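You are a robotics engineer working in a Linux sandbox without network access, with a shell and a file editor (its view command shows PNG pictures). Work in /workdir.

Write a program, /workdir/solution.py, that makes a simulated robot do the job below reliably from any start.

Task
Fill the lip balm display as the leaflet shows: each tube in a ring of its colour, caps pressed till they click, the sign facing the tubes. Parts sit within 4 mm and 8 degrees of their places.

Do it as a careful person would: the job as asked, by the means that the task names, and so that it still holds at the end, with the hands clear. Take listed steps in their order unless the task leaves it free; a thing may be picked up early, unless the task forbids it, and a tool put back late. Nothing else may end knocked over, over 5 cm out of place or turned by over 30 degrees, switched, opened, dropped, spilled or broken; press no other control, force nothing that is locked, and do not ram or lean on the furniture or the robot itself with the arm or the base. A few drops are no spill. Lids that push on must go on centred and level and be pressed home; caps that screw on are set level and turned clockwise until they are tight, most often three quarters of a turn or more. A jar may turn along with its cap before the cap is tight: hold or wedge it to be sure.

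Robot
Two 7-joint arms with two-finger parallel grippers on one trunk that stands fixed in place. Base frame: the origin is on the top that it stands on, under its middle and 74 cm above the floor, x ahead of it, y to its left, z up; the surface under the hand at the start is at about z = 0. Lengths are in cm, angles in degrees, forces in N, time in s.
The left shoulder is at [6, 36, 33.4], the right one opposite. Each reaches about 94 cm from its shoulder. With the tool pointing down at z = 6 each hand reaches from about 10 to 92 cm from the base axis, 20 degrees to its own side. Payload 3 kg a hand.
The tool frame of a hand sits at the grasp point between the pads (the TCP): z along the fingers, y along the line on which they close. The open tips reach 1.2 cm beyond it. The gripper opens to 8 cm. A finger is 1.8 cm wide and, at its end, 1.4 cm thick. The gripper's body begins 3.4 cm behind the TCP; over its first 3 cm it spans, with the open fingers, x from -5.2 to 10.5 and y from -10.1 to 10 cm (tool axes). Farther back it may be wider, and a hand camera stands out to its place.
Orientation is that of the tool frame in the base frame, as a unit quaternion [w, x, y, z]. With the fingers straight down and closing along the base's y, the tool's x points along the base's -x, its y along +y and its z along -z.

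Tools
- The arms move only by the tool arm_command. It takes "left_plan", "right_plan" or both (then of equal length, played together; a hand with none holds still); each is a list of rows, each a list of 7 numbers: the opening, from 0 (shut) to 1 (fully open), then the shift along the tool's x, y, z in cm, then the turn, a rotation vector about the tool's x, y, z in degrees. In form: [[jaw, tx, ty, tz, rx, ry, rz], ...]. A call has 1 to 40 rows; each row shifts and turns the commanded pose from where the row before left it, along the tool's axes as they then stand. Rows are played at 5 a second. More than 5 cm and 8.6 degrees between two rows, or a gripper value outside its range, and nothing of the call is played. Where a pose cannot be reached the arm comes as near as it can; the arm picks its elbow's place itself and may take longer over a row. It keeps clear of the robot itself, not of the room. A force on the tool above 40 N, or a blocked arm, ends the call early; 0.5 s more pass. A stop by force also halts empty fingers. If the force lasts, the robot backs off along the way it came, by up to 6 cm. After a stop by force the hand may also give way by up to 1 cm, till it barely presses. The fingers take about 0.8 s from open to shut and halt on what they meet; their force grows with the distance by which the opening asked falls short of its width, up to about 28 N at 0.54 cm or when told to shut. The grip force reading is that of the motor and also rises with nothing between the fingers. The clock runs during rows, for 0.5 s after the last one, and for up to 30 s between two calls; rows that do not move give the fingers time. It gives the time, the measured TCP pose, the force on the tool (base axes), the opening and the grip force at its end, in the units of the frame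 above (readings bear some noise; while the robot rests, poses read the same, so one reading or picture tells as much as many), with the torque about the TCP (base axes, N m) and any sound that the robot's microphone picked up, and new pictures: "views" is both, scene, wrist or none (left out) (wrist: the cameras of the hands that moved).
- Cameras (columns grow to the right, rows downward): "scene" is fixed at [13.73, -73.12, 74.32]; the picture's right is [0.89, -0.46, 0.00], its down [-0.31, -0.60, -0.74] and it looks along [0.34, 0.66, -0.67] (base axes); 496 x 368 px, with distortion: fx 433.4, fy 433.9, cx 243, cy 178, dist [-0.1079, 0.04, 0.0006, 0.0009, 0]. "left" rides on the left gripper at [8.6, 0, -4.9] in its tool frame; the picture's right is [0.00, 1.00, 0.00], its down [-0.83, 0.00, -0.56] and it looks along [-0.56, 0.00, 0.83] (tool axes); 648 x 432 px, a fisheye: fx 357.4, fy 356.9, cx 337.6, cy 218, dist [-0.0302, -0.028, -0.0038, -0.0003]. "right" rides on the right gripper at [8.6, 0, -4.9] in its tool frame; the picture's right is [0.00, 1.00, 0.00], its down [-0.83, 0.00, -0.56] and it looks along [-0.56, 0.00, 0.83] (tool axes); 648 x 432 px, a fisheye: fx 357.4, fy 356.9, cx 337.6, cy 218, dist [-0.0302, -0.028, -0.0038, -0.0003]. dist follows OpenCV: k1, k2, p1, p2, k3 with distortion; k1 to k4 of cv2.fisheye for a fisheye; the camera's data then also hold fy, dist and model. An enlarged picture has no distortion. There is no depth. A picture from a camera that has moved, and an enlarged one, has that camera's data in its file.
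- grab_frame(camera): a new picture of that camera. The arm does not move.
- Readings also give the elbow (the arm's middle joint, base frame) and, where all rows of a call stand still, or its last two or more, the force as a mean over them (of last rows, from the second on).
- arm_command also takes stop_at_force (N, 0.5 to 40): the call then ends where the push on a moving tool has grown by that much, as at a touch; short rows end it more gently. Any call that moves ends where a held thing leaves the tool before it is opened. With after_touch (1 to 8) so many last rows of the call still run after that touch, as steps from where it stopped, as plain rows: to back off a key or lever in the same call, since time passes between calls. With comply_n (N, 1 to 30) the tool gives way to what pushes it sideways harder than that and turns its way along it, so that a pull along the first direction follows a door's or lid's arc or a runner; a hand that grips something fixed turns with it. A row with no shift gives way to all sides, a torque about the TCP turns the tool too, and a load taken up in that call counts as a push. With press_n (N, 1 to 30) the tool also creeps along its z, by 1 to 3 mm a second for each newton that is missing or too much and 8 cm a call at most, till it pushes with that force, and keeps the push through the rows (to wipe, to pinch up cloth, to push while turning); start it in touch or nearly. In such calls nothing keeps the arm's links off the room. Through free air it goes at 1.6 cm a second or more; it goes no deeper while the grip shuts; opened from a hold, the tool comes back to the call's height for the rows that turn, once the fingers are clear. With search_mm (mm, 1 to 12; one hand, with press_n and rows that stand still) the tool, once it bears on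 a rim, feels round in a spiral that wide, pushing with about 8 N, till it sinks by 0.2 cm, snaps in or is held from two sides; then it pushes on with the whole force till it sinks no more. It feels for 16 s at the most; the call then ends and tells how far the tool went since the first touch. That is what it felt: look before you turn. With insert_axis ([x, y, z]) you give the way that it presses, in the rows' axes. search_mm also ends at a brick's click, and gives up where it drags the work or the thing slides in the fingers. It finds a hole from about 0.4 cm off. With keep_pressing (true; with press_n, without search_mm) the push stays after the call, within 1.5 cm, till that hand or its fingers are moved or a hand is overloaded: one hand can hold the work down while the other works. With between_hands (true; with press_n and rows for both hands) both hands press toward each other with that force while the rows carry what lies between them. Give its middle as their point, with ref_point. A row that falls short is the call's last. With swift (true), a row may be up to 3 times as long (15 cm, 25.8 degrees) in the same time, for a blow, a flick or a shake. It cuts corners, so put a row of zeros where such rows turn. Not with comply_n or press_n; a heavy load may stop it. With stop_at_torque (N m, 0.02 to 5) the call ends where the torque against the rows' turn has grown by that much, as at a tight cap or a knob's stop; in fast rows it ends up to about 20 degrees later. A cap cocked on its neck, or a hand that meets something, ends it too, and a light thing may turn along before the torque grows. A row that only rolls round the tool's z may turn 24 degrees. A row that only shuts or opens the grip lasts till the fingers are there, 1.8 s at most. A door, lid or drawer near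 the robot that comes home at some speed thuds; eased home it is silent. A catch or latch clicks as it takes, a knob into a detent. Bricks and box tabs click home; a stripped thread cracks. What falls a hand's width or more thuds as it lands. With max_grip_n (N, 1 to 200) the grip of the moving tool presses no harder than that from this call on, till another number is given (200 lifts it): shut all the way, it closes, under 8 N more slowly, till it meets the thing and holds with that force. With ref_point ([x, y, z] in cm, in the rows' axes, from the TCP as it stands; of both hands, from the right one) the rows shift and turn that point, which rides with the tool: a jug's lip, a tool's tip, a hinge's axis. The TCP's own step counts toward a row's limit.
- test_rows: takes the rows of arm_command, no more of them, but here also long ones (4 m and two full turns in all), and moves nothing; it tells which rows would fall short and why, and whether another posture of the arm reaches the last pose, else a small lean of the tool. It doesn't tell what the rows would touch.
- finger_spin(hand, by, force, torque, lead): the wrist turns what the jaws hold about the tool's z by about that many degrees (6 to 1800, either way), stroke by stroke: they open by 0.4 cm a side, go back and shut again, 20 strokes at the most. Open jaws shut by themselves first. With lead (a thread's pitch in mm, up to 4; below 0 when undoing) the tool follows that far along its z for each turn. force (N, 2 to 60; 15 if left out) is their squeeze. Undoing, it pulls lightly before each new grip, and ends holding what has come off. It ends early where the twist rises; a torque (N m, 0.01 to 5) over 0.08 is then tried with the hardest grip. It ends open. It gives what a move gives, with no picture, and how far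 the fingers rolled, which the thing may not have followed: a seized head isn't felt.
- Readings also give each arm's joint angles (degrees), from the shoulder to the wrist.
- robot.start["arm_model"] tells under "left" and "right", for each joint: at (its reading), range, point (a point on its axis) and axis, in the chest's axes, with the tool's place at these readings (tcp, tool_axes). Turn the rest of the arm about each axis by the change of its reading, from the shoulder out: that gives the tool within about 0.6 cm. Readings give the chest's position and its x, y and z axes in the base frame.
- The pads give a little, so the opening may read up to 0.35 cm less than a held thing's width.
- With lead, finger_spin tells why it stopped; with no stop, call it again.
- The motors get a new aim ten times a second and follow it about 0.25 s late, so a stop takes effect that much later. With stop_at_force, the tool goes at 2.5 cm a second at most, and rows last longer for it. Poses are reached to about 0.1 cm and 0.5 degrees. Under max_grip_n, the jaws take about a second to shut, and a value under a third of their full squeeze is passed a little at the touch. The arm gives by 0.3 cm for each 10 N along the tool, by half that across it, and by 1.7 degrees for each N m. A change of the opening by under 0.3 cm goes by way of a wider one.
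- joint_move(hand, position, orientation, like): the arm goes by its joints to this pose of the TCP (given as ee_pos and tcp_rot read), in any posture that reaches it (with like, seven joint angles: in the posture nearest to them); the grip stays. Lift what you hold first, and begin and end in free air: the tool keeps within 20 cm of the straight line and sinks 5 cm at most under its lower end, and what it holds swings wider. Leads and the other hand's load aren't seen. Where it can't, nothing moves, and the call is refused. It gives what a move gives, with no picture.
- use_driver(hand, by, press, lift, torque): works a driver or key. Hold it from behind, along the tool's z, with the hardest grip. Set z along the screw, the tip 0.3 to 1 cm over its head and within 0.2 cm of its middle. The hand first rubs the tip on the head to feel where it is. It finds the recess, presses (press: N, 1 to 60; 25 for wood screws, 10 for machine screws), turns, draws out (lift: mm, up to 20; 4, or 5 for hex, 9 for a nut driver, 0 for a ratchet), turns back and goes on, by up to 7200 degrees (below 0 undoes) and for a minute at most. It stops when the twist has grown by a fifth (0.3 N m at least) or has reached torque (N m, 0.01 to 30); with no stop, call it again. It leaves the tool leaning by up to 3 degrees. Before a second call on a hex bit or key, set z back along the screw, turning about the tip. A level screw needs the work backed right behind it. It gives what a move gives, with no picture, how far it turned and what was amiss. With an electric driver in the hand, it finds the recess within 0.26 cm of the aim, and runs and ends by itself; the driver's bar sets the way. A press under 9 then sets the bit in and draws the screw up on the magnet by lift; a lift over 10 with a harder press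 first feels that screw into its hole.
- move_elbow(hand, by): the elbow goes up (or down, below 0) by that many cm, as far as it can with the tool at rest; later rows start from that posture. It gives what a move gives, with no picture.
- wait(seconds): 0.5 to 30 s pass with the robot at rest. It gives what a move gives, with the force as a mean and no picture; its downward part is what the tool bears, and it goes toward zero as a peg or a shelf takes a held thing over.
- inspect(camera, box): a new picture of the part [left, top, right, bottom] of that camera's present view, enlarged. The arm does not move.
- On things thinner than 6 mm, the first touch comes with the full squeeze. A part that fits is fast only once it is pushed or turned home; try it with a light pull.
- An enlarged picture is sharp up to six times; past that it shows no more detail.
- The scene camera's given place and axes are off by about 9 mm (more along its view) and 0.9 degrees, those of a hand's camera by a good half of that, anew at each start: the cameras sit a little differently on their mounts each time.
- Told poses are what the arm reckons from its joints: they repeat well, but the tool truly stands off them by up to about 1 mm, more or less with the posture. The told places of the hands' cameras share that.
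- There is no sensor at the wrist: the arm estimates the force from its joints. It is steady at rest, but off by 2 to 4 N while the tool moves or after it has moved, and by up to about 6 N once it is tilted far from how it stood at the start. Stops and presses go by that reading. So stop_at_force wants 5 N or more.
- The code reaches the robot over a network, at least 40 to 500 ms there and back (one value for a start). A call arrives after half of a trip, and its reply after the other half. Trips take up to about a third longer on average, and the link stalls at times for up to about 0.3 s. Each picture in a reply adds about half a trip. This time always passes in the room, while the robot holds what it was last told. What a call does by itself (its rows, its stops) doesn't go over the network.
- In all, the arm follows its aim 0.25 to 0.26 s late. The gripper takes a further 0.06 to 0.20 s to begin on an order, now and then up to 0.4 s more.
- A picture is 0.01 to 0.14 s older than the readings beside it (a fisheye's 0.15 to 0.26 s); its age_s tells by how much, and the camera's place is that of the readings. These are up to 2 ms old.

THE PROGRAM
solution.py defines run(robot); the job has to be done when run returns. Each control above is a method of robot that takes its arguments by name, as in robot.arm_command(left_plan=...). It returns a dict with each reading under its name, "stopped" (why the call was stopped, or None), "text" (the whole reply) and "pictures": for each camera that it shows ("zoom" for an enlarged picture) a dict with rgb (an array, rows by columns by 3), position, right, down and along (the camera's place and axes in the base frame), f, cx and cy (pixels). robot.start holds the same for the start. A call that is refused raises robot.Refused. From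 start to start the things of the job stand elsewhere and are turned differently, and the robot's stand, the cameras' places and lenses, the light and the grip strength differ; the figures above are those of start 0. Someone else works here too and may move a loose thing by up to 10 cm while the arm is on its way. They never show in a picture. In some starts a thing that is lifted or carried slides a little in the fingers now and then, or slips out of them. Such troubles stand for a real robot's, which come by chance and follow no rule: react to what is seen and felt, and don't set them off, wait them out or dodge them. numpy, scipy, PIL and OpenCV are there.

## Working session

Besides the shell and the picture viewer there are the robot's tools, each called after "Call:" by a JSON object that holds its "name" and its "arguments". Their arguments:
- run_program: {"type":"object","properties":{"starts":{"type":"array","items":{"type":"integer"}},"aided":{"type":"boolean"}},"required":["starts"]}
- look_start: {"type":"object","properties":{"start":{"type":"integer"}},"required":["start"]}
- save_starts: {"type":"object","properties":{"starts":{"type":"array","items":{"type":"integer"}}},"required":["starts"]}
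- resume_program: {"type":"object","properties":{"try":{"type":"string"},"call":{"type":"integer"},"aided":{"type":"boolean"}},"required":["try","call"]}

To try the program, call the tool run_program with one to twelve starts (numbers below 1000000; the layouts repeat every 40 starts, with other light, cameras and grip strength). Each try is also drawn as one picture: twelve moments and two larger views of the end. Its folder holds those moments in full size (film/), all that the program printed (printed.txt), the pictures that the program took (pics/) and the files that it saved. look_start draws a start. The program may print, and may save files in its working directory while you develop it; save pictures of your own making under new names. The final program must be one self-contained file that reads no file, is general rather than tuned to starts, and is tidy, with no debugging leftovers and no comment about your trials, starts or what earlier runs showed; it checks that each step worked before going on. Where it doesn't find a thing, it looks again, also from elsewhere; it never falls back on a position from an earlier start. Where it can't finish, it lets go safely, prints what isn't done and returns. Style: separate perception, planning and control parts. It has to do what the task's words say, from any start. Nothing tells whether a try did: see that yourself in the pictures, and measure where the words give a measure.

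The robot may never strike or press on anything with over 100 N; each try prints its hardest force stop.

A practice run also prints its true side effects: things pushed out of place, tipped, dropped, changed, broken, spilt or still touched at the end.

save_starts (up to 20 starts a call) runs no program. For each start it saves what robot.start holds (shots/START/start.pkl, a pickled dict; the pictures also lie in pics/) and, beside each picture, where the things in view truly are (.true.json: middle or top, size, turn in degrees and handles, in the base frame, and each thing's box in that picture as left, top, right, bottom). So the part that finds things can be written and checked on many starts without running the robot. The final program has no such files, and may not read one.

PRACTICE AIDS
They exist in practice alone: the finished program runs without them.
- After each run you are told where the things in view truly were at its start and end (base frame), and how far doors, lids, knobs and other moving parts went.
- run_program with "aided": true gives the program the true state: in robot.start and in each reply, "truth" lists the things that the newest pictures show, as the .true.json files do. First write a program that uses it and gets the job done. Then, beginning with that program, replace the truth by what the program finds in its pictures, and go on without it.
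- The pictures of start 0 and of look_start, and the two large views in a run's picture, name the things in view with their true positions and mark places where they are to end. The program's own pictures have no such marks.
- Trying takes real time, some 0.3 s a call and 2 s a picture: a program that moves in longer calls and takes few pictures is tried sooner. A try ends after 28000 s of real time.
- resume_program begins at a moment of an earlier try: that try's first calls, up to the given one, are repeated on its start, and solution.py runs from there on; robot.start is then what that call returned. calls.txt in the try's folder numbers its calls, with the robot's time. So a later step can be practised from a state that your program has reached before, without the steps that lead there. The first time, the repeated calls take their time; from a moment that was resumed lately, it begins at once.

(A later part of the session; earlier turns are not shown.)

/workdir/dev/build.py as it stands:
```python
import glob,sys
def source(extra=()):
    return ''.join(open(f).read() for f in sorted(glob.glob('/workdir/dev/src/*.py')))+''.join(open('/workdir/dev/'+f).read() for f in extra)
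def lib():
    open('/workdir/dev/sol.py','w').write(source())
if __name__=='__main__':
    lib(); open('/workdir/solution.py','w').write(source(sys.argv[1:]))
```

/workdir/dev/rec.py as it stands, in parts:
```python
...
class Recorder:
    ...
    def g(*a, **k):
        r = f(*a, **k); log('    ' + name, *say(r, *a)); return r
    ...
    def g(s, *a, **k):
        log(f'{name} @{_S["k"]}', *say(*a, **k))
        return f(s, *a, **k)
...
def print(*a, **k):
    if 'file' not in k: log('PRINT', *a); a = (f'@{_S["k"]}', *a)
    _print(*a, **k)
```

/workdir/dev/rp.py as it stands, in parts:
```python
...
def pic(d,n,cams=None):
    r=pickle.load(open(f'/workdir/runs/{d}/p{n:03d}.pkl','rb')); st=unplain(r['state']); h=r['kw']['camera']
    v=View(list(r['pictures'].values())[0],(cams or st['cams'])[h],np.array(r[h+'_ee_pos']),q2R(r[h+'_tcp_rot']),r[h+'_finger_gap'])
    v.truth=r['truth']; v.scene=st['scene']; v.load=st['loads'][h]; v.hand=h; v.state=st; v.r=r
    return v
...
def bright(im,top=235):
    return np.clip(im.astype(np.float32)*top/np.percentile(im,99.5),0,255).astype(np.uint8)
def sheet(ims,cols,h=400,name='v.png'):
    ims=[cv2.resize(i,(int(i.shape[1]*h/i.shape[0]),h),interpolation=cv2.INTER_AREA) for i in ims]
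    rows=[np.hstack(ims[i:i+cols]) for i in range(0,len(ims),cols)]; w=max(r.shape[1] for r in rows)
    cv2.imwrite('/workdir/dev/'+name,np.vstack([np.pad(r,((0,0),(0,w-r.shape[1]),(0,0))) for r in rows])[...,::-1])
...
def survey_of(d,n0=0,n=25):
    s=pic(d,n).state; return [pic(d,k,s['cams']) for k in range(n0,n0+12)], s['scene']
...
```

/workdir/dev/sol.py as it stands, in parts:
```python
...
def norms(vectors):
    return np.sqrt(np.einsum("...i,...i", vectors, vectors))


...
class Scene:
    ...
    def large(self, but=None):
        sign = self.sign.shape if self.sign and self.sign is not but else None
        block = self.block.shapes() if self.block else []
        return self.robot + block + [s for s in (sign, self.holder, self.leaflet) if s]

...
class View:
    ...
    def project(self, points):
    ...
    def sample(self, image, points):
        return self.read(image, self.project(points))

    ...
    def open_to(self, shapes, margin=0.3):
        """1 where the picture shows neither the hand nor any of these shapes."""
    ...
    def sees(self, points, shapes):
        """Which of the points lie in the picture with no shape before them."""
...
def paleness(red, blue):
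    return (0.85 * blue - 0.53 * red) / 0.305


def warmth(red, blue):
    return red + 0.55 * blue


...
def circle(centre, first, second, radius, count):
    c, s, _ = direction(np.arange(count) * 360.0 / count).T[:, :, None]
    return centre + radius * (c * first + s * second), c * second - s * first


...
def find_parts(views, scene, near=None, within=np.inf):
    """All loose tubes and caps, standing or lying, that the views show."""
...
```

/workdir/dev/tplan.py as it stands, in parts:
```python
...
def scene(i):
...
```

```bash
cd /workdir/dev; ls /workdir/runs/021_start229 | head -20; ls /workdir/runs/021_start229/film; ls /workdir/runs/021_start229*.png /workdir/runs/021*png 2>/dev/null | head; sed -n 330,356p src/3_planning.py
```

```text
calls.txt
film
film.png
log.txt
p000.pkl
p001.pkl
p002.pkl
p003.pkl
p004.pkl
p005.pkl
p006.pkl
p007.pkl
p008.pkl
p009.pkl
p010.pkl
p011.pkl
p012.pkl
p013.pkl
p014.pkl
p015.pkl
00_0s.png
01_55s.png
02_100s.png
03_170s.png
04_240s.png
05_374s.png
06_517s.png
07_759s.png
08_889s.png
09_1109s.png
10_1299s.png
11_1553s.png
        def around(pad, yaw, pitch):
            pose = Pose(pad, yaw, pitch)
            return pose.shifted(-PAD_MIDDLE * pose.axes[:, 2])

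        def reach_below(pitch):
            return 0.9 * (np.cos(np.radians(pitch)) + abs(np.sin(np.radians(pitch))))

        def pad_depth(pitch, ahead):
            """How far a pad reaches down at a point so far ahead of its middle."""
            sine, cosine = abs(np.sin(np.radians(pitch))) + 1e-6, np.cos(np.radians(pitch))
            return min((0.9 - ahead * sine) / cosine, (0.9 + ahead * cosine) / sine)

        def all_round(pad, off, pitch):
            return [around(pad + off * direction(yaw), yaw, pitch) for yaw in np.arange(0.0, 360.0, 10.0)]

        if thing.kind == "sign":
            for depth, yaw, pitch in product((2.5, 1.6), (0.0, 180.0), (0.0, 10.0, -10.0, 20.0, -20.0)):
                pad = thing.centre + (SIGN_HALF[2] - depth) * thing.axis
                yield abs(pitch) / 10.0 + 2.5 - depth, lambda a=(pad, thing.yaw + yaw, pitch): [around(*a)]
        elif abs(thing.axis[2]) > 0.9:
            heights = (3.9, 4.35, 2.9) if thing.kind == "tube" else (1.4, 1.7, 2.0, 2.3, 2.6)
            pitches = (0.0, 10.0, 20.0, 30.0, 40.0, 50.0, 55.0, 58.0, 60.0, -10.0, -20.0, -30.0, -35.0, -40.0, -45.0)
            for pitch, (rank, height), back in product(pitches, enumerate(heights), (0.0, 0.35, -0.35, 0.7)):
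                height = max(height, reach_below(pitch) + 0.3)
                touch = LENGTH[thing.kind] - height + pad_depth(pitch, back)
                if touch > 0.38 and not (back < 0.0 and abs(pitch) > 25.0 or back > 0.5 and abs(pitch) < 25.0):
                    price = 0.6 * rank if thing.kind == "tube" else np.interp(touch, [0.4, 1.0, 1.6], [4.0, 0.6, 0.0])
```

```bash
cd /workdir/dev; export OMP_NUM_THREADS=1; cat > tmp1.py <<'E'
from rp import *
d='021_start229'
ims=[]
cap=np.array([50.1,24.7,1.5])
for n in list(range(103,115)):
    v=pic(d,n)
    p=v.project(cap[None])[0]
    im=bright(v.picture['rgb'])
    if 0<p[0]<648 and 0<p[1]<432:
        cv2.circle(im,tuple(p.astype(int).tolist()),18,(255,0,0),1)
        ims.append(im)
sheet(ims,3,330)
E
python tmp1.py; grep find_parts /workdir/runs/021_start229/log.txt | grep -o "w[L]*(5[0-9.]*,2[0-9.]*)[0-9.]*"
```

```text
w(50.0,25.1)0.28
w(50.1,24.6)0.23
w(50.1,24.7)0.21
w(50.0,24.8)0.23
w(50.1,24.6)0.21
```

View /workdir/dev/v.png

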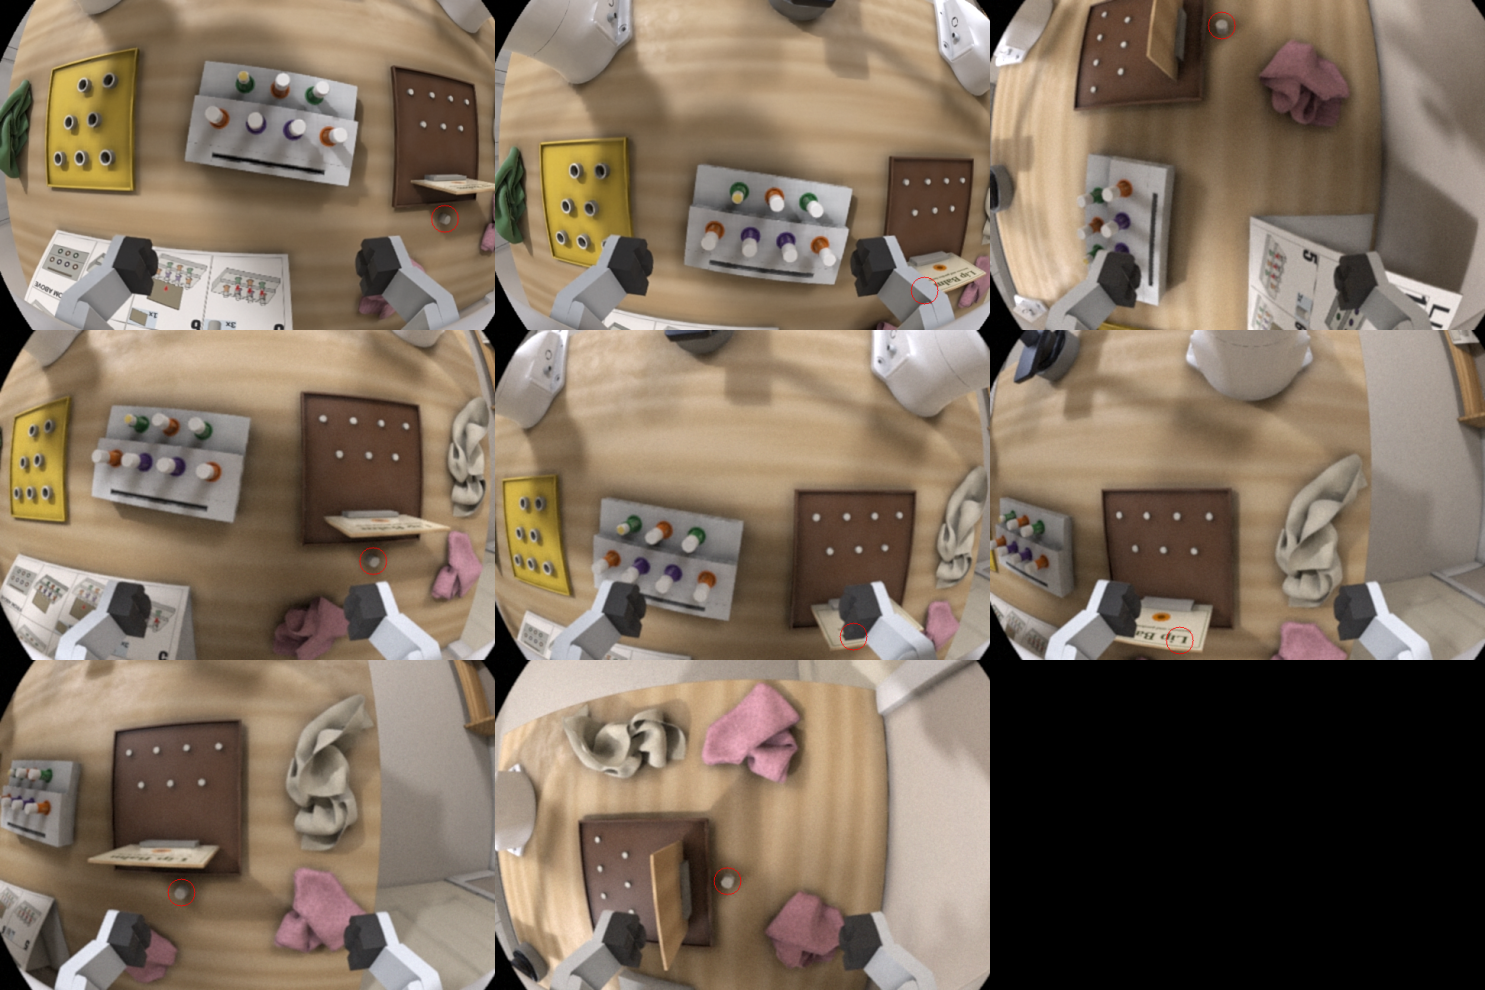

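```bash
cd /workdir/dev; export OMP_NUM_THREADS=1; cat > tmp1.py <<'E'
from rp import *
d='021_start229'
ims=[]
cap=np.array([50.1,24.7,1.5])
for n in list(range(103,115)):
    v=pic(d,n)
    p=v.project(cap[None])[0]
    if 30<p[0]<618 and 25<p[1]<400 and v.sees(cap[None],v.scene.large())[0]:
        t=v.tint-v.camera.table_tint
        pl=paleness(t[...,0],t[...,1]); w=warmth(t[...,0],t[...,1])
        x,y=p.astype(int)
        ring=circle(cap*[1,1,0],*np.eye(3)[:2],2.0,16)[0]
        print(n,'pal',pl[y-2:y+3,x-2:x+3].mean().round(2),'warm',w[y-2:y+3,x-2:x+3].mean().round(2),'ring',np.median(v.sample(pl,ring)).round(2),np.median(v.sample(w,ring)).round(2))
        a=np.clip(pl*127+127,0,255).astype(np.uint8)
        ims.append(np.dstack([a]*3))
sheet(ims,3,330)
E
python tmp1.py
```

```text
104 pal 0.5 warm -0.0 ring -0.23 0.0
105 pal 1.04 warm -0.02 ring 0.91 -0.03
109 pal 0.54 warm -0.01 ring -0.31 0.01
110 pal 0.55 warm -0.01 ring -0.31 0.01
113 pal 0.53 warm -0.01 ring -0.34 0.01
114 pal 0.5 warm -0.01 ring -0.34 0.01
```

View /workdir/dev/v.png

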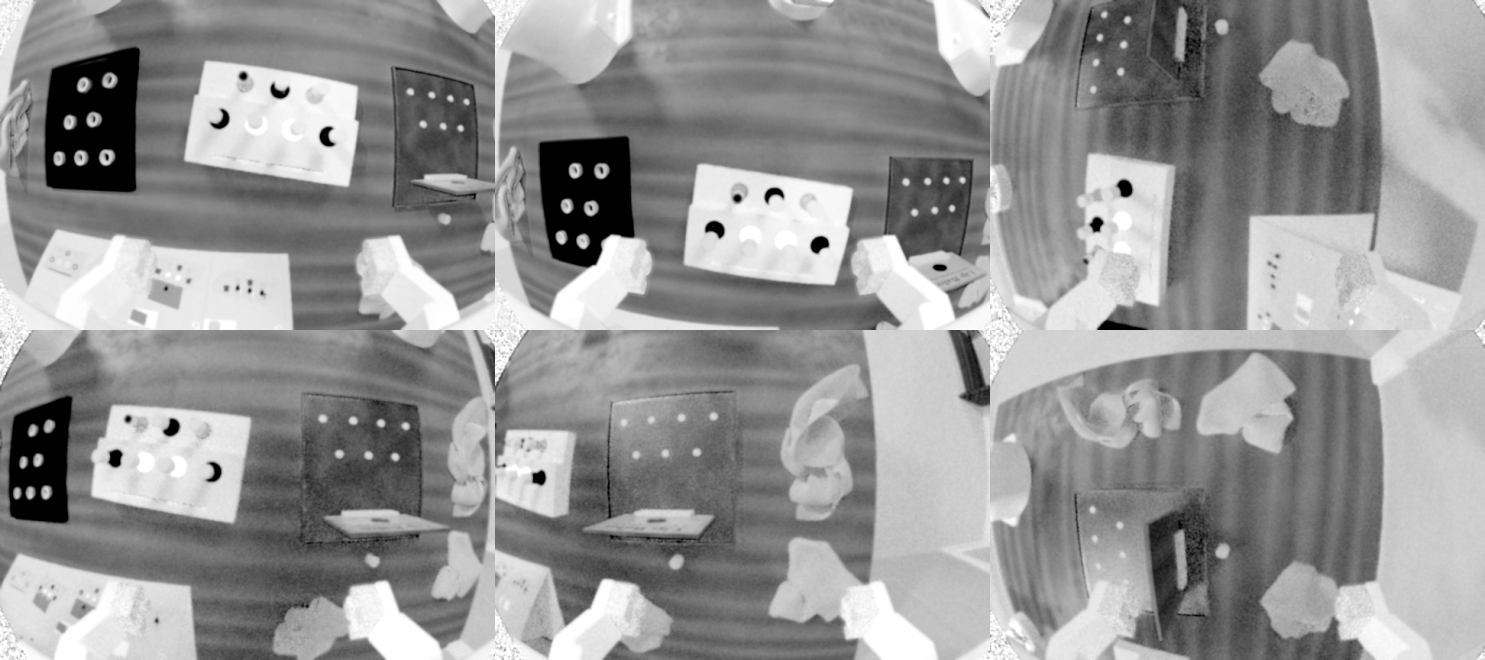

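```bash
cd /workdir/dev; cat tsurvey.py; cat ed.py; cat build.py; cat rec.py; ls /workdir/runs | wc -l; ls /workdir/runs | tr '\n' ' '; df -h /workdir | tail -1
```

```text
from tcal import *
from truth import things
def prepared(d):
    st,arms,cams,R,V,sc=load(d)
    cal=pickle.load(open(f'/workdir/runs/{d}/cal.pkl','rb'))
    for h in HANDS: cams[h].mount=cal[h][0]
    for v in V: v.remount()
    sc.block=cal['left'][1]
    tr=list({(t['name'],tuple(t['centre'])):t for r in R for t in (r['truth'] or [])}.values()) or things(int(d.split('start')[1])%40)
    return V,sc,tr
def compare(parts,tr):
    good=[];bad=[];left=[t for t in tr if 'balm' in t['name'] and 'sign' not in t['name']]
    for p in parts:
        m=[t for t in left if np.linalg.norm(p.centre-t['centre'])<.8 and (p.colour in t['name'] or p.kind=='cap'==t['name'][-3:]) and (t['tilt']<20)==p.upright]
        if m: left.remove(m[0]); good.append((p.score,np.linalg.norm(p.centre-m[0]['centre'])))
        else: bad.append(p)
    good=np.array(good); print('   found',len(good),'min scores',np.sort(good[:,0])[:3],'max err',good[:,1].max().round(2),'missed',[(t['name'],t['centre']) for t in left],'false',[(p.name,p.centre,p.upright,round(p.score,2)) for p in bad])
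def survey(d):
    V,sc,tr=prepared(d); V=V[:12]; T=[time.time()]
    sc.colours=ring_colours(V,sc.block); print(d,''.join(c[0] for c in sc.colours),end=' ')
    sc.sign=find_sign(V,sc); T.append(time.time()); ts=[t for t in tr if 'sign' in t['name']][0]
    if sc.sign: sc.holder=sc.sign.holder(); print('sign',sc.sign.centre-ts['centre'],round(wrap(sc.sign.yaw-ts['yaw']),1),end=' ')
    sc.leaflet=find_leaflet(V,sc); sc.trays=find_trays(V,sc); T.append(time.time())
    sc.loose=find_parts(V,sc); T.append(time.time())
    sc.clutter=find_clutter(V,sc); T.append(time.time()); print('t',np.diff(T))
    compare(sc.loose,tr)
    return sc,V
def draw(sc,V):
    P=Grid.plane(0.); im=np.zeros(Grid.SHAPE+(3,)); n=np.zeros(Grid.SHAPE)
    for v in V:
        m=v.sample(v.open_to([]),P)*np.exp(-np.linalg.norm(P-v.eye,axis=-1)/2+20); im+=v.sample(v.picture['rgb'].astype(np.float32),P)*m[...,None]; n+=m
    im=im/(n[...,None]+1e-30)
    for k,g in enumerate(sc.clutter.gaps): im[(g<0)&(ndimage.maximum_filter(g,3)>0)]=[(0,0,255),(0,255,255),(0,255,0),(255,255,0),(255,0,0)][k]
    for s in sc.solids():
        d=s.distance(P+.6*UP); im[(d<0)&(d>-.3)]=(255,0,255)
    return np.clip(im,0,255).astype(np.uint8)[::-1,::-1,::-1]
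if __name__=='__main__':
    ims=[draw(*survey(s)) for s in sys.argv[1:]]
    while len(ims)%2: ims.append(ims[0]*0)
    cv2.imwrite('v.png',cv2.resize(np.vstack([np.hstack(ims[i:i+2]) for i in range(0,len(ims),2)]),None,fx=1.6,fy=1.6))
G,P,L,C=['/workdir/dev/src/'+f for f in ('1_geometry.py','2_perception.py','3_planning.py','4_control.py')]
def sub(f,a,b,n=1):
    s=open(f).read(); assert s.count(a)>=1,(f,a); open(f,'w').write(s.replace(a,b) if n==0 else s.replace(a,b,n))
def cut(f,a,b,new):
    s=open(f).read(); i=s.index(a); j=s.index(b,i) if b else len(s); open(f,'w').write(s[:i]+new+s[j:])
import glob,sys
def source(extra=()):
    return ''.join(open(f).read() for f in sorted(glob.glob('/workdir/dev/src/*.py')))+''.join(open('/workdir/dev/'+f).read() for f in extra)
def lib():
    open('/workdir/dev/sol.py','w').write(source())
if __name__=='__main__':
    lib(); open('/workdir/solution.py','w').write(source(sys.argv[1:]))


# ---- development harness ----
import pickle as _pk, time as _tm, traceback as _tb
np.set_printoptions(precision=2, suppress=True, linewidth=200)
_log = open('log.txt', 'w')
def log(*a):
    print(*a, file=_log, flush=True)
_S = {'truth': None, 'job': None, 'n': 0, 'k': 0, 't': 0}
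class Recorder:
    def __init__(s, robot):
        s.r = robot; s.start = robot.start; s.Refused = robot.Refused; s.last = robot.start
        _pk.dump(robot.start, open('start.pkl', 'wb'))
    def __getattr__(s, name):
        def call(**kw):
            assert _S['k'] < _S.get('limit', 900), 'dev limit'
            rep = getattr(s.r, name)(**kw); _S['k'] += 1; k = _S['k']
            if 'left_ee_pos' in rep: s.last = rep; _S['t'] = rep['t']
            if rep.get('pictures'):
                job = _S['job']; _S['truth'] = rep.get('truth')
                state = job and dict(scene=replace(job.scene, clutter=None), cams={h.name: h.camera for h in job.hands}, loads={h.name: h.load for h in job.hands})
                _pk.dump(dict(s.last, pictures=rep['pictures'], truth=rep.get('truth'), kw=kw, state=_plain(state)), open(f'p{_S["n"]:03d}.pkl', 'wb'))
                log(f'  #{k} p{_S["n"]:03d}', kw.get('box', '')); _S['n'] += 1
            elif name == 'test_rows':
                if 'every row' not in rep['text']: log(f'  #{k} test', rep['text'][:400])
            else:
                h = 'left' if 'left_plan' in kw or kw.get('hand') == 'left' else 'right'
                rows = kw.get(h + '_plan', [])
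                extra = [l for l in rep['text'].split('\n') if not l.startswith(('left_', 'right_', 't:', 'chest', 'left joints', 'right joints'))]
                log(f'  #{k} t{rep["t"]:.0f}', name[:3], h[0], len(rows), {k: v for k, v in kw.items() if 'plan' not in k and k != 'views'} or '',
                    rep[h + '_ee_pos'], 'F', rep[h + '_ft_force'], 'g', rep[h + '_finger_gap'], 'q', [round(q) for q in rep[h + '_joint angles']], *extra)
            return rep
        return call
def _plain(o):
    import dataclasses
    if dataclasses.is_dataclass(o): return ('@', type(o).__name__, {f.name: _plain(getattr(o, f.name)) for f in dataclasses.fields(o)})
    if isinstance(o, dict): return {k: _plain(v) for k, v in o.items()}
    if isinstance(o, list): return [_plain(v) for v in o]
    return o
def _true(kind, centre):
    key = {'sign': 'sign', 'block': 'block'}.get(kind, 'balm')
    c = [t for t in _S['truth'] or [] if key in t['name'] and (key != 'balm' or 'sign' not in t['name'] and ('cap' in t['name']) == (kind == 'cap'))]
    if not c: return ''
    t = min(c, key=lambda t: norms(centre - t['centre']))
    return f"err {centre - t['centre']} yaw {t.get('yaw')} tilt {t.get('tilt')}"
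def _tell(name, say):
    f = globals()[name]
    def g(*a, **k):
        r = f(*a, **k); log('    ' + name, *say(r, *a)); return r
    globals()[name] = g
_tell('measure_part', lambda r, v, p, *a: (p.name, r[0].centre, 'd', r[0].centre - p.centre, f'sup {r[1]:.2f}', _true(p.kind, r[0].centre)))
_tell('measure_sign', lambda r, v, p, *a: (r[0].centre, round(r[0].yaw, 1), f'sup {r[1]:.2f}', _true('sign', r[0].centre)))
_tell('measure_block', lambda r, v, b, *a: (r[0].origin, round(r[0].yaw, 2), 'd', r[0].origin - b.origin, f'sup {r[1]:.2f}', _true('block', r[0].origin + 2.3 * UP)))
_tell('measure_load', lambda r, v, l, *a: (r[0].centre, round(heading(-r[0].axis[[2, 0]]), 1), 'd', r[0].centre - l.centre, round(angle_between(r[0].axis, l.axis), 1), f'sup {r[1]:.2f}', _true(l.kind, r[0].moved(v.tool_axes, v.tool_at).centre), 'own', round(angle_between(v.tool_axes @ r[0].axis, UP), 1)))
_tell('calibrate', lambda r, c, *a: (c.mount, r[0].origin, round(r[0].yaw, 2), f'sup {r[1]:.2f}'))
_tell('find_parts', lambda r, *a: [f'{p.colour[0]}{"" if p.upright else "L"}({p.centre[0]:.1f},{p.centre[1]:.1f}){p.score:.2f}' for p in r])
_tell('height_in_seat', lambda r, v, s, *a: (s.name, r if r is None else round(float(r), 2)))
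_tell('lean_in_slot', lambda r, *a: (r if r is None else round(float(r), 1),))
_tell('closed_end', lambda r, *a: (round(float(r), 2),))
def _trace(cls, name, say=lambda *a, **k: ()):
    f = getattr(cls, name)
    def g(s, *a, **k):
        log(f'{name} @{_S["k"]}', *say(*a, **k))
        return f(s, *a, **k)
    setattr(cls, name, g)
_trace(Job, 'attempt', lambda kind, ring, *a: (kind, ring))
_trace(Job, 'pick', lambda h, g: (h.name, g.thing.name, g.thing.centre, 'pose', g.pose.at, round(g.pose.yaw), g.pose.pitch, 'gap', round(g.gap, 1), 'cost', round(g.cost, 1)))
for _n in ('fit', 'put_down', 'press_cap', 'finish', 'square_sign', 'leave_sign'): _trace(Job, _n)
for _n in ('look_round', 'look_everywhere', 'get_to_know', 'take_stock', 'check_ends', 'confirm'): _trace(Watcher, _n)
_print = print
def print(*a, **k):
    if 'file' not in k: log('PRINT', *a); a = (f'@{_S["k"]}', *a)
    _print(*a, **k)
63
003_start4 004_start0 005_start0 006_start0 007_start0 008_start0 010_start4 012_start40 014_start104 014_start105 014_start110 014_start117 014_start80 014_start82 014_start83 014_start84 014_start85 014_start89 014_start93 014_start96 015_start121 015_start124 015_start125 015_start126 015_start127 015_start128 015_start129 015_start130 015_start133 015_start144 016_start133 017_start133 018_start164 018_start170 018_start172 018_start173 018_start177 018_start179 018_start180 018_start187 018_start193 018_start198 019_start133 020_start204 020_start210 020_start211 020_start213 020_start214 020_start215 020_start217 020_start218 020_start221 020_start222 021_start223 021_start226 021_start228 021_start229 021_start231 021_start232 021_start234 021_start235 021_start236 021_start239 /dev/vda        252G   14G   68G  17% /
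```

```bash
cd /workdir/dev; export OMP_NUM_THREADS=1; cat > tparts.py <<'E'
from rp import *
import os
def one(d):
    V,sc=survey_of(d)
    tr={}
    for v in V:
        for t in v.truth or []:
            if 'balm' in t['name'] and 'sign' not in t['name']: tr[(t['name'],tuple(np.round(t['centre'],0)))]=t
    left=list(tr.values())
    sc.tubes=set(); sc.caps=set()
    parts=find_parts(V,sc); good=[];bad=[]
    for p in parts:
        m=[t for t in left if np.linalg.norm(p.centre-t['centre'])<.9 and (p.colour in t['name'] or p.kind=='cap'==t['name'][-3:])]
        if m:
            left.remove(m[0])
            if p.kind=='cap': good.append((round(p.score,2),round(np.linalg.norm(p.centre-m[0]['centre']),2),int((m[0]['tilt']<20)==p.upright)))
        elif p.kind=='cap': bad.append(p)
    good.sort()
    print(d,'low',[g[0] for g in good[:2]],'err',max(g[1] for g in good),'pose',sum(1-g[2] for g in good),'miss',[(t['name'][-8:],t['centre'][:2]) for t in left],'false',[(round(p.centre[0]),round(p.centre[1]),'U' if p.upright else 'L',round(p.score,2)) for p in bad],flush=True)
if __name__=='__main__':
    from multiprocessing import Pool
    ds=sorted(os.path.basename(p) for g in sys.argv[1:] for p in glob.glob('/workdir/runs/'+g))
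    with Pool(2) as pool: pool.map(one,ds,1)
E
time python tparts.py '01[458]_*' '02[01]_*' 2>&1 | sed 's/np.float64//g; s/(\([0-9.]*\))/\1/g' | sort > a.txt; cut -c1-170 a.txt
```

```text
                          ~~~~~~~~^^^^^^^^^^
                    ~~~~^^^^^^^^^^^^^^^
                  ~~~~^^^^^^^^^^^^^^^^^^^^^^^^^^^^^^^^^^^^^^^^
           ~~~~~~~~~~~~~~~~~~~~~~~~~~~~~~~~~~~~~~~~~~~~~~~~~~~~~~~^^
         ~~~~~~~~~^^^
      ~~~^^^^^
    V,sc=survey_of(d)
    r=pickle.load(open(f'/workdir/runs/{d}/p{n:03d}.pkl','rb')); st=unplain(r['state']); h=r['kw']['camera']
    raise self._value
    result = (True, func(*args, **kwds))
    return list(map(*args))
    return self._map_async(func, iterable, mapstar, chunksize).get
    s=pic(d,n).state; return [pic(d,k,s['cams']) for k in range(n0,n0+12)], s['scene']
    with Pool2 as pool: pool.map(one,ds,1)
  File "/workdir/dev/rp.py", line 16, in pic
  File "/workdir/dev/rp.py", line 37, in survey_of
  File "/workdir/dev/tparts.py", line 23, in <module>
  File "/workdir/dev/tparts.py", line 4, in one
"""
"""
014_start104 low [0.46, 0.57] err 0.33 pose 0 miss [] false []
014_start105 low [0.51, 0.53] err 0.22 pose 0 miss [] false [(35, 46, 'L', 0.21)]
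014_start110 low [0.56, 0.62] err 0.26 pose 0 miss [] false []
014_start117 low [0.43, 0.55] err 0.28 pose 0 miss [] false [(40, 42, 'L', 0.25), (43, 43, 'U', 0.23)]
014_start80 low [0.3, 0.5] err 0.21 pose 0 miss [] false [(40, 42, 'U', 0.23)]
014_start82 low [0.53, 0.55] err 0.22 pose 0 miss [('lip balm', [51.1, -33.0])] false [(40, 37, 'U', 0.21)]
014_start83 low [0.45, 0.58] err 0.23 pose 0 miss [] false [(40, 37, 'U', 0.24)]
014_start84 low [0.64, 0.64] err 0.25 pose 0 miss [] false []
014_start85 low [0.48, 0.49] err 0.18 pose 0 miss [] false []
014_start93 low [0.5, 0.58] err 0.3 pose 0 miss [] false []
014_start96 low [0.58, 0.6] err 0.24 pose 0 miss [] false []
015_start121 low [0.63, 0.64] err 0.19 pose 0 miss [] false [(40, 37, 'U', 0.23)]
015_start124 low [0.67, 0.69] err 0.23 pose 0 miss [] false []
015_start125 low [0.5, 0.54] err 0.14 pose 0 miss [] false [(40, 47, 'U', 0.21)]
015_start126 low [0.51, 0.54] err 0.2 pose 0 miss [] false [(40, 42, 'U', 0.21)]
015_start127 low [0.52, 0.53] err 0.29 pose 0 miss [] false [(40, 37, 'L', 0.31), (25, 40, 'L', 0.22)]
015_start128 low [0.45, 0.49] err 0.22 pose 0 miss [] false [(40, 37, 'L', 0.27)]
015_start129 low [0.7, 0.7] err 0.17 pose 0 miss [] false [(40, 47, 'L', 0.25), (43, 48, 'U', 0.22), (35, 46, 'L', 0.2)]
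015_start130 low [0.44, 0.45] err 0.38 pose 0 miss [] false []
015_start133 low [0.54, 0.55] err 0.21 pose 0 miss [] false []
015_start144 low [0.5, 0.58] err 0.24 pose 0 miss [] false []
018_start164 low [0.68, 0.68] err 0.22 pose 0 miss [] false []
018_start170 low [0.45, 0.5] err 0.3 pose 0 miss [] false []
018_start172 low [0.24, 0.28] err 0.43 pose 0 miss [('lip balm', [18.9, -44.8]), ('lip balm', [32.9, -30.9]), ('lip balm', [30.3, -20.9]), ('lip balm', [35.9, -21.0]), ('
018_start173 low [0.54, 0.6] err 0.25 pose 0 miss [] false []
018_start177 low [0.45, 0.51] err 0.2 pose 0 miss [] false [(34, 42, 'U', 0.23)]
018_start179 low [0.51, 0.53] err 0.28 pose 0 miss [] false []
018_start180 low [0.55, 0.63] err 0.21 pose 0 miss [] false []
018_start187 low [0.31, 0.55] err 0.18 pose 0 miss [('lip balm', [42.5, -37.3])] false []
018_start193 low [0.34, 0.53] err 0.18 pose 0 miss [] false [(40, 47, 'L', 0.22)]
018_start198 low [0.42, 0.51] err 0.32 pose 0 miss [] false [(35, 42, 'U', 0.22)]
020_start204 low [0.66, 0.68] err 0.25 pose 0 miss [] false []
020_start210 low [0.42, 0.48] err 0.36 pose 0 miss [] false []
020_start211 low [0.58, 0.73] err 0.32 pose 0 miss [('lip balm', [50.6, -32.2])] false [(40, 57, 'U', 0.22), (43, 58, 'L', 0.29)]
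020_start213 low [0.52, 0.57] err 0.31 pose 0 miss [] false [(34, 52, 'U', 0.2), (67, -56, 'L', 0.2)]
020_start214 low [0.56, 0.57] err 0.26 pose 0 miss [('lip balm', [43.7, -41.3])] false [(40, 47, 'L', 0.24), (43, 48, 'U', 0.23), (14, 60, 'L', 0.21)]
020_start215 low [0.61, 0.63] err 0.16 pose 0 miss [] false [(43, 43, 'L', 0.27), (40, 42, 'U', 0.24), (28, 42, 'L', 0.21)]
020_start217 low [0.48, 0.52] err 0.3 pose 0 miss [] false [(35, 42, 'L', 0.26)]
020_start218 low [0.5, 0.52] err 0.29 pose 0 miss [] false []
020_start221 low [0.31, 0.42] err 0.16 pose 0 miss [('lip balm', [51.1, -33.6])] false [(39, 42, 'U', 0.24)]
020_start222 low [0.55, 0.56] err 0.25 pose 0 miss [] false [(40, 37, 'U', 0.25)]
021_start223 low [0.37, 0.46] err 0.32 pose 0 miss [('lip balm', [50.5, -35.0])] false [(40, 37, 'L', 0.32), (43, 38, 'U', 0.3), (25, 40, 'L', 0.25)]
021_start226 low [0.36, 0.52] err 0.25 pose 0 miss [] false [(39, 37, 'U', 0.24)]
021_start228 low [0.35, 0.5] err 0.19 pose 0 miss [] false []
021_start229 low [0.4, 0.49] err 0.31 pose 0 miss [('balm cap', [50.1, 24.7])] false []
021_start231 low [0.56, 0.57] err 0.25 pose 0 miss [] false [(39, 47, 'U', 0.2)]
021_start232 low [0.49, 0.59] err 0.19 pose 0 miss [] false [(40, 37, 'U', 0.21)]
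021_start234 low [0.54, 0.61] err 0.25 pose 0 miss [] false [(40, 57, 'L', 0.21)]
021_start235 low [0.51, 0.55] err 0.3 pose 0 miss [] false [(40, 37, 'U', 0.24)]
021_start236 low [0.28, 0.53] err 0.26 pose 0 miss [] false [(40, 47, 'L', 0.2)]
021_start239 low [0.56, 0.6] err 0.19 pose 0 miss [] false [(39, 42, 'U', 0.21), (43, 43, 'U', 0.2)]
FileNotFoundError: [Errno 2] No such file or directory: '/workdir/runs/014_start89/p025.pkl'
FileNotFoundError: [Errno 2] No such file or directory: '/workdir/runs/014_start89/p025.pkl'
The above exception was the direct cause of the following exception:
Traceback (most recent call last):
Traceback (most recent call last):
multiprocessing.pool.RemoteTraceback: 
real	4m36.544s
user	6m21.981s
sys	0m1.474s
```

```bash
cd /workdir/dev; export OMP_NUM_THREADS=1; cat > tmp1.py <<'E'
from rp import *
ims=[]
for d,c in [('014_start82',(51.1,-33)),('020_start211',(50.6,-32.2)),('020_start221',(51.1,-33.6)),('021_start223',(50.5,-35)),('018_start187',(42.5,-37.3)),('020_start214',(43.7,-41.3))]:
    V,sc=survey_of(d); c=np.array([*c,1.5])
    t=min((t for v in V for t in v.truth if 'balm' in t['name']),key=lambda t:norms(t['centre']-c))
    print(d,t['name'],t['centre'],t['tilt'],[ (p.name,p.centre,round(p.score,2)) for p in sc.loose if norms(p.centre-c)<3], [(p.name,p.centre,round(p.score,2)) for p in find_parts(V,sc,c,4.)])
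    row=[]
    for v in sorted(V,key=lambda v:norms(v.eye-c))[:5]:
        p=v.project(c[None])[0].astype(int)
        im=bright(v.picture['rgb']); m=v.open_to(sc.large())
        im=(im*(0.6+0.4*m[...,None])).astype(np.uint8)
        im=np.pad(im,((200,200),(200,200),(0,0)))
        p=np.clip(p,-100,[700,500])+200
        ims.append(im[p[1]-45:p[1]+45,p[0]-45:p[0]+45])
sheet(ims,10,150)
E
python tmp1.py
```

```text
014_start82 green lip balm [51.1, -33.0, 3.0] 0 [] [('green tube', array([ 51.5 , -32.54,   0.8 ]), 0.25)]
020_start211 orange lip balm [50.6, -32.2, 3.0] 0 [('orange tube', array([ 51.08, -32.  ,   0.8 ]), 0.36)] [('orange tube', array([ 51.08, -32.  ,   0.8 ]), 0.36)]
020_start221 orange lip balm [51.1, -33.6, 3.0] 0 [('orange tube', array([ 51.58, -34.  ,   0.84]), 0.36)] [('orange tube', array([ 51.58, -34.  ,   0.84]), 0.36)]
021_start223 orange lip balm [50.5, -35.0, 3.0] 0 [('orange tube', array([ 51.04, -35.31,   0.8 ]), 0.37)] [('orange tube', array([ 51.04, -35.31,   0.8 ]), 0.37)]
018_start187 orange lip balm [42.5, -37.3, 3.0] 0 [] [('orange tube', array([ 42.57, -37.5 ,   0.8 ]), 0.28)]
020_start214 orange lip balm [43.7, -41.3, 3.0] 0 [] [('orange tube', array([ 43.65, -41.85,   0.8 ]), 0.26)]
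```

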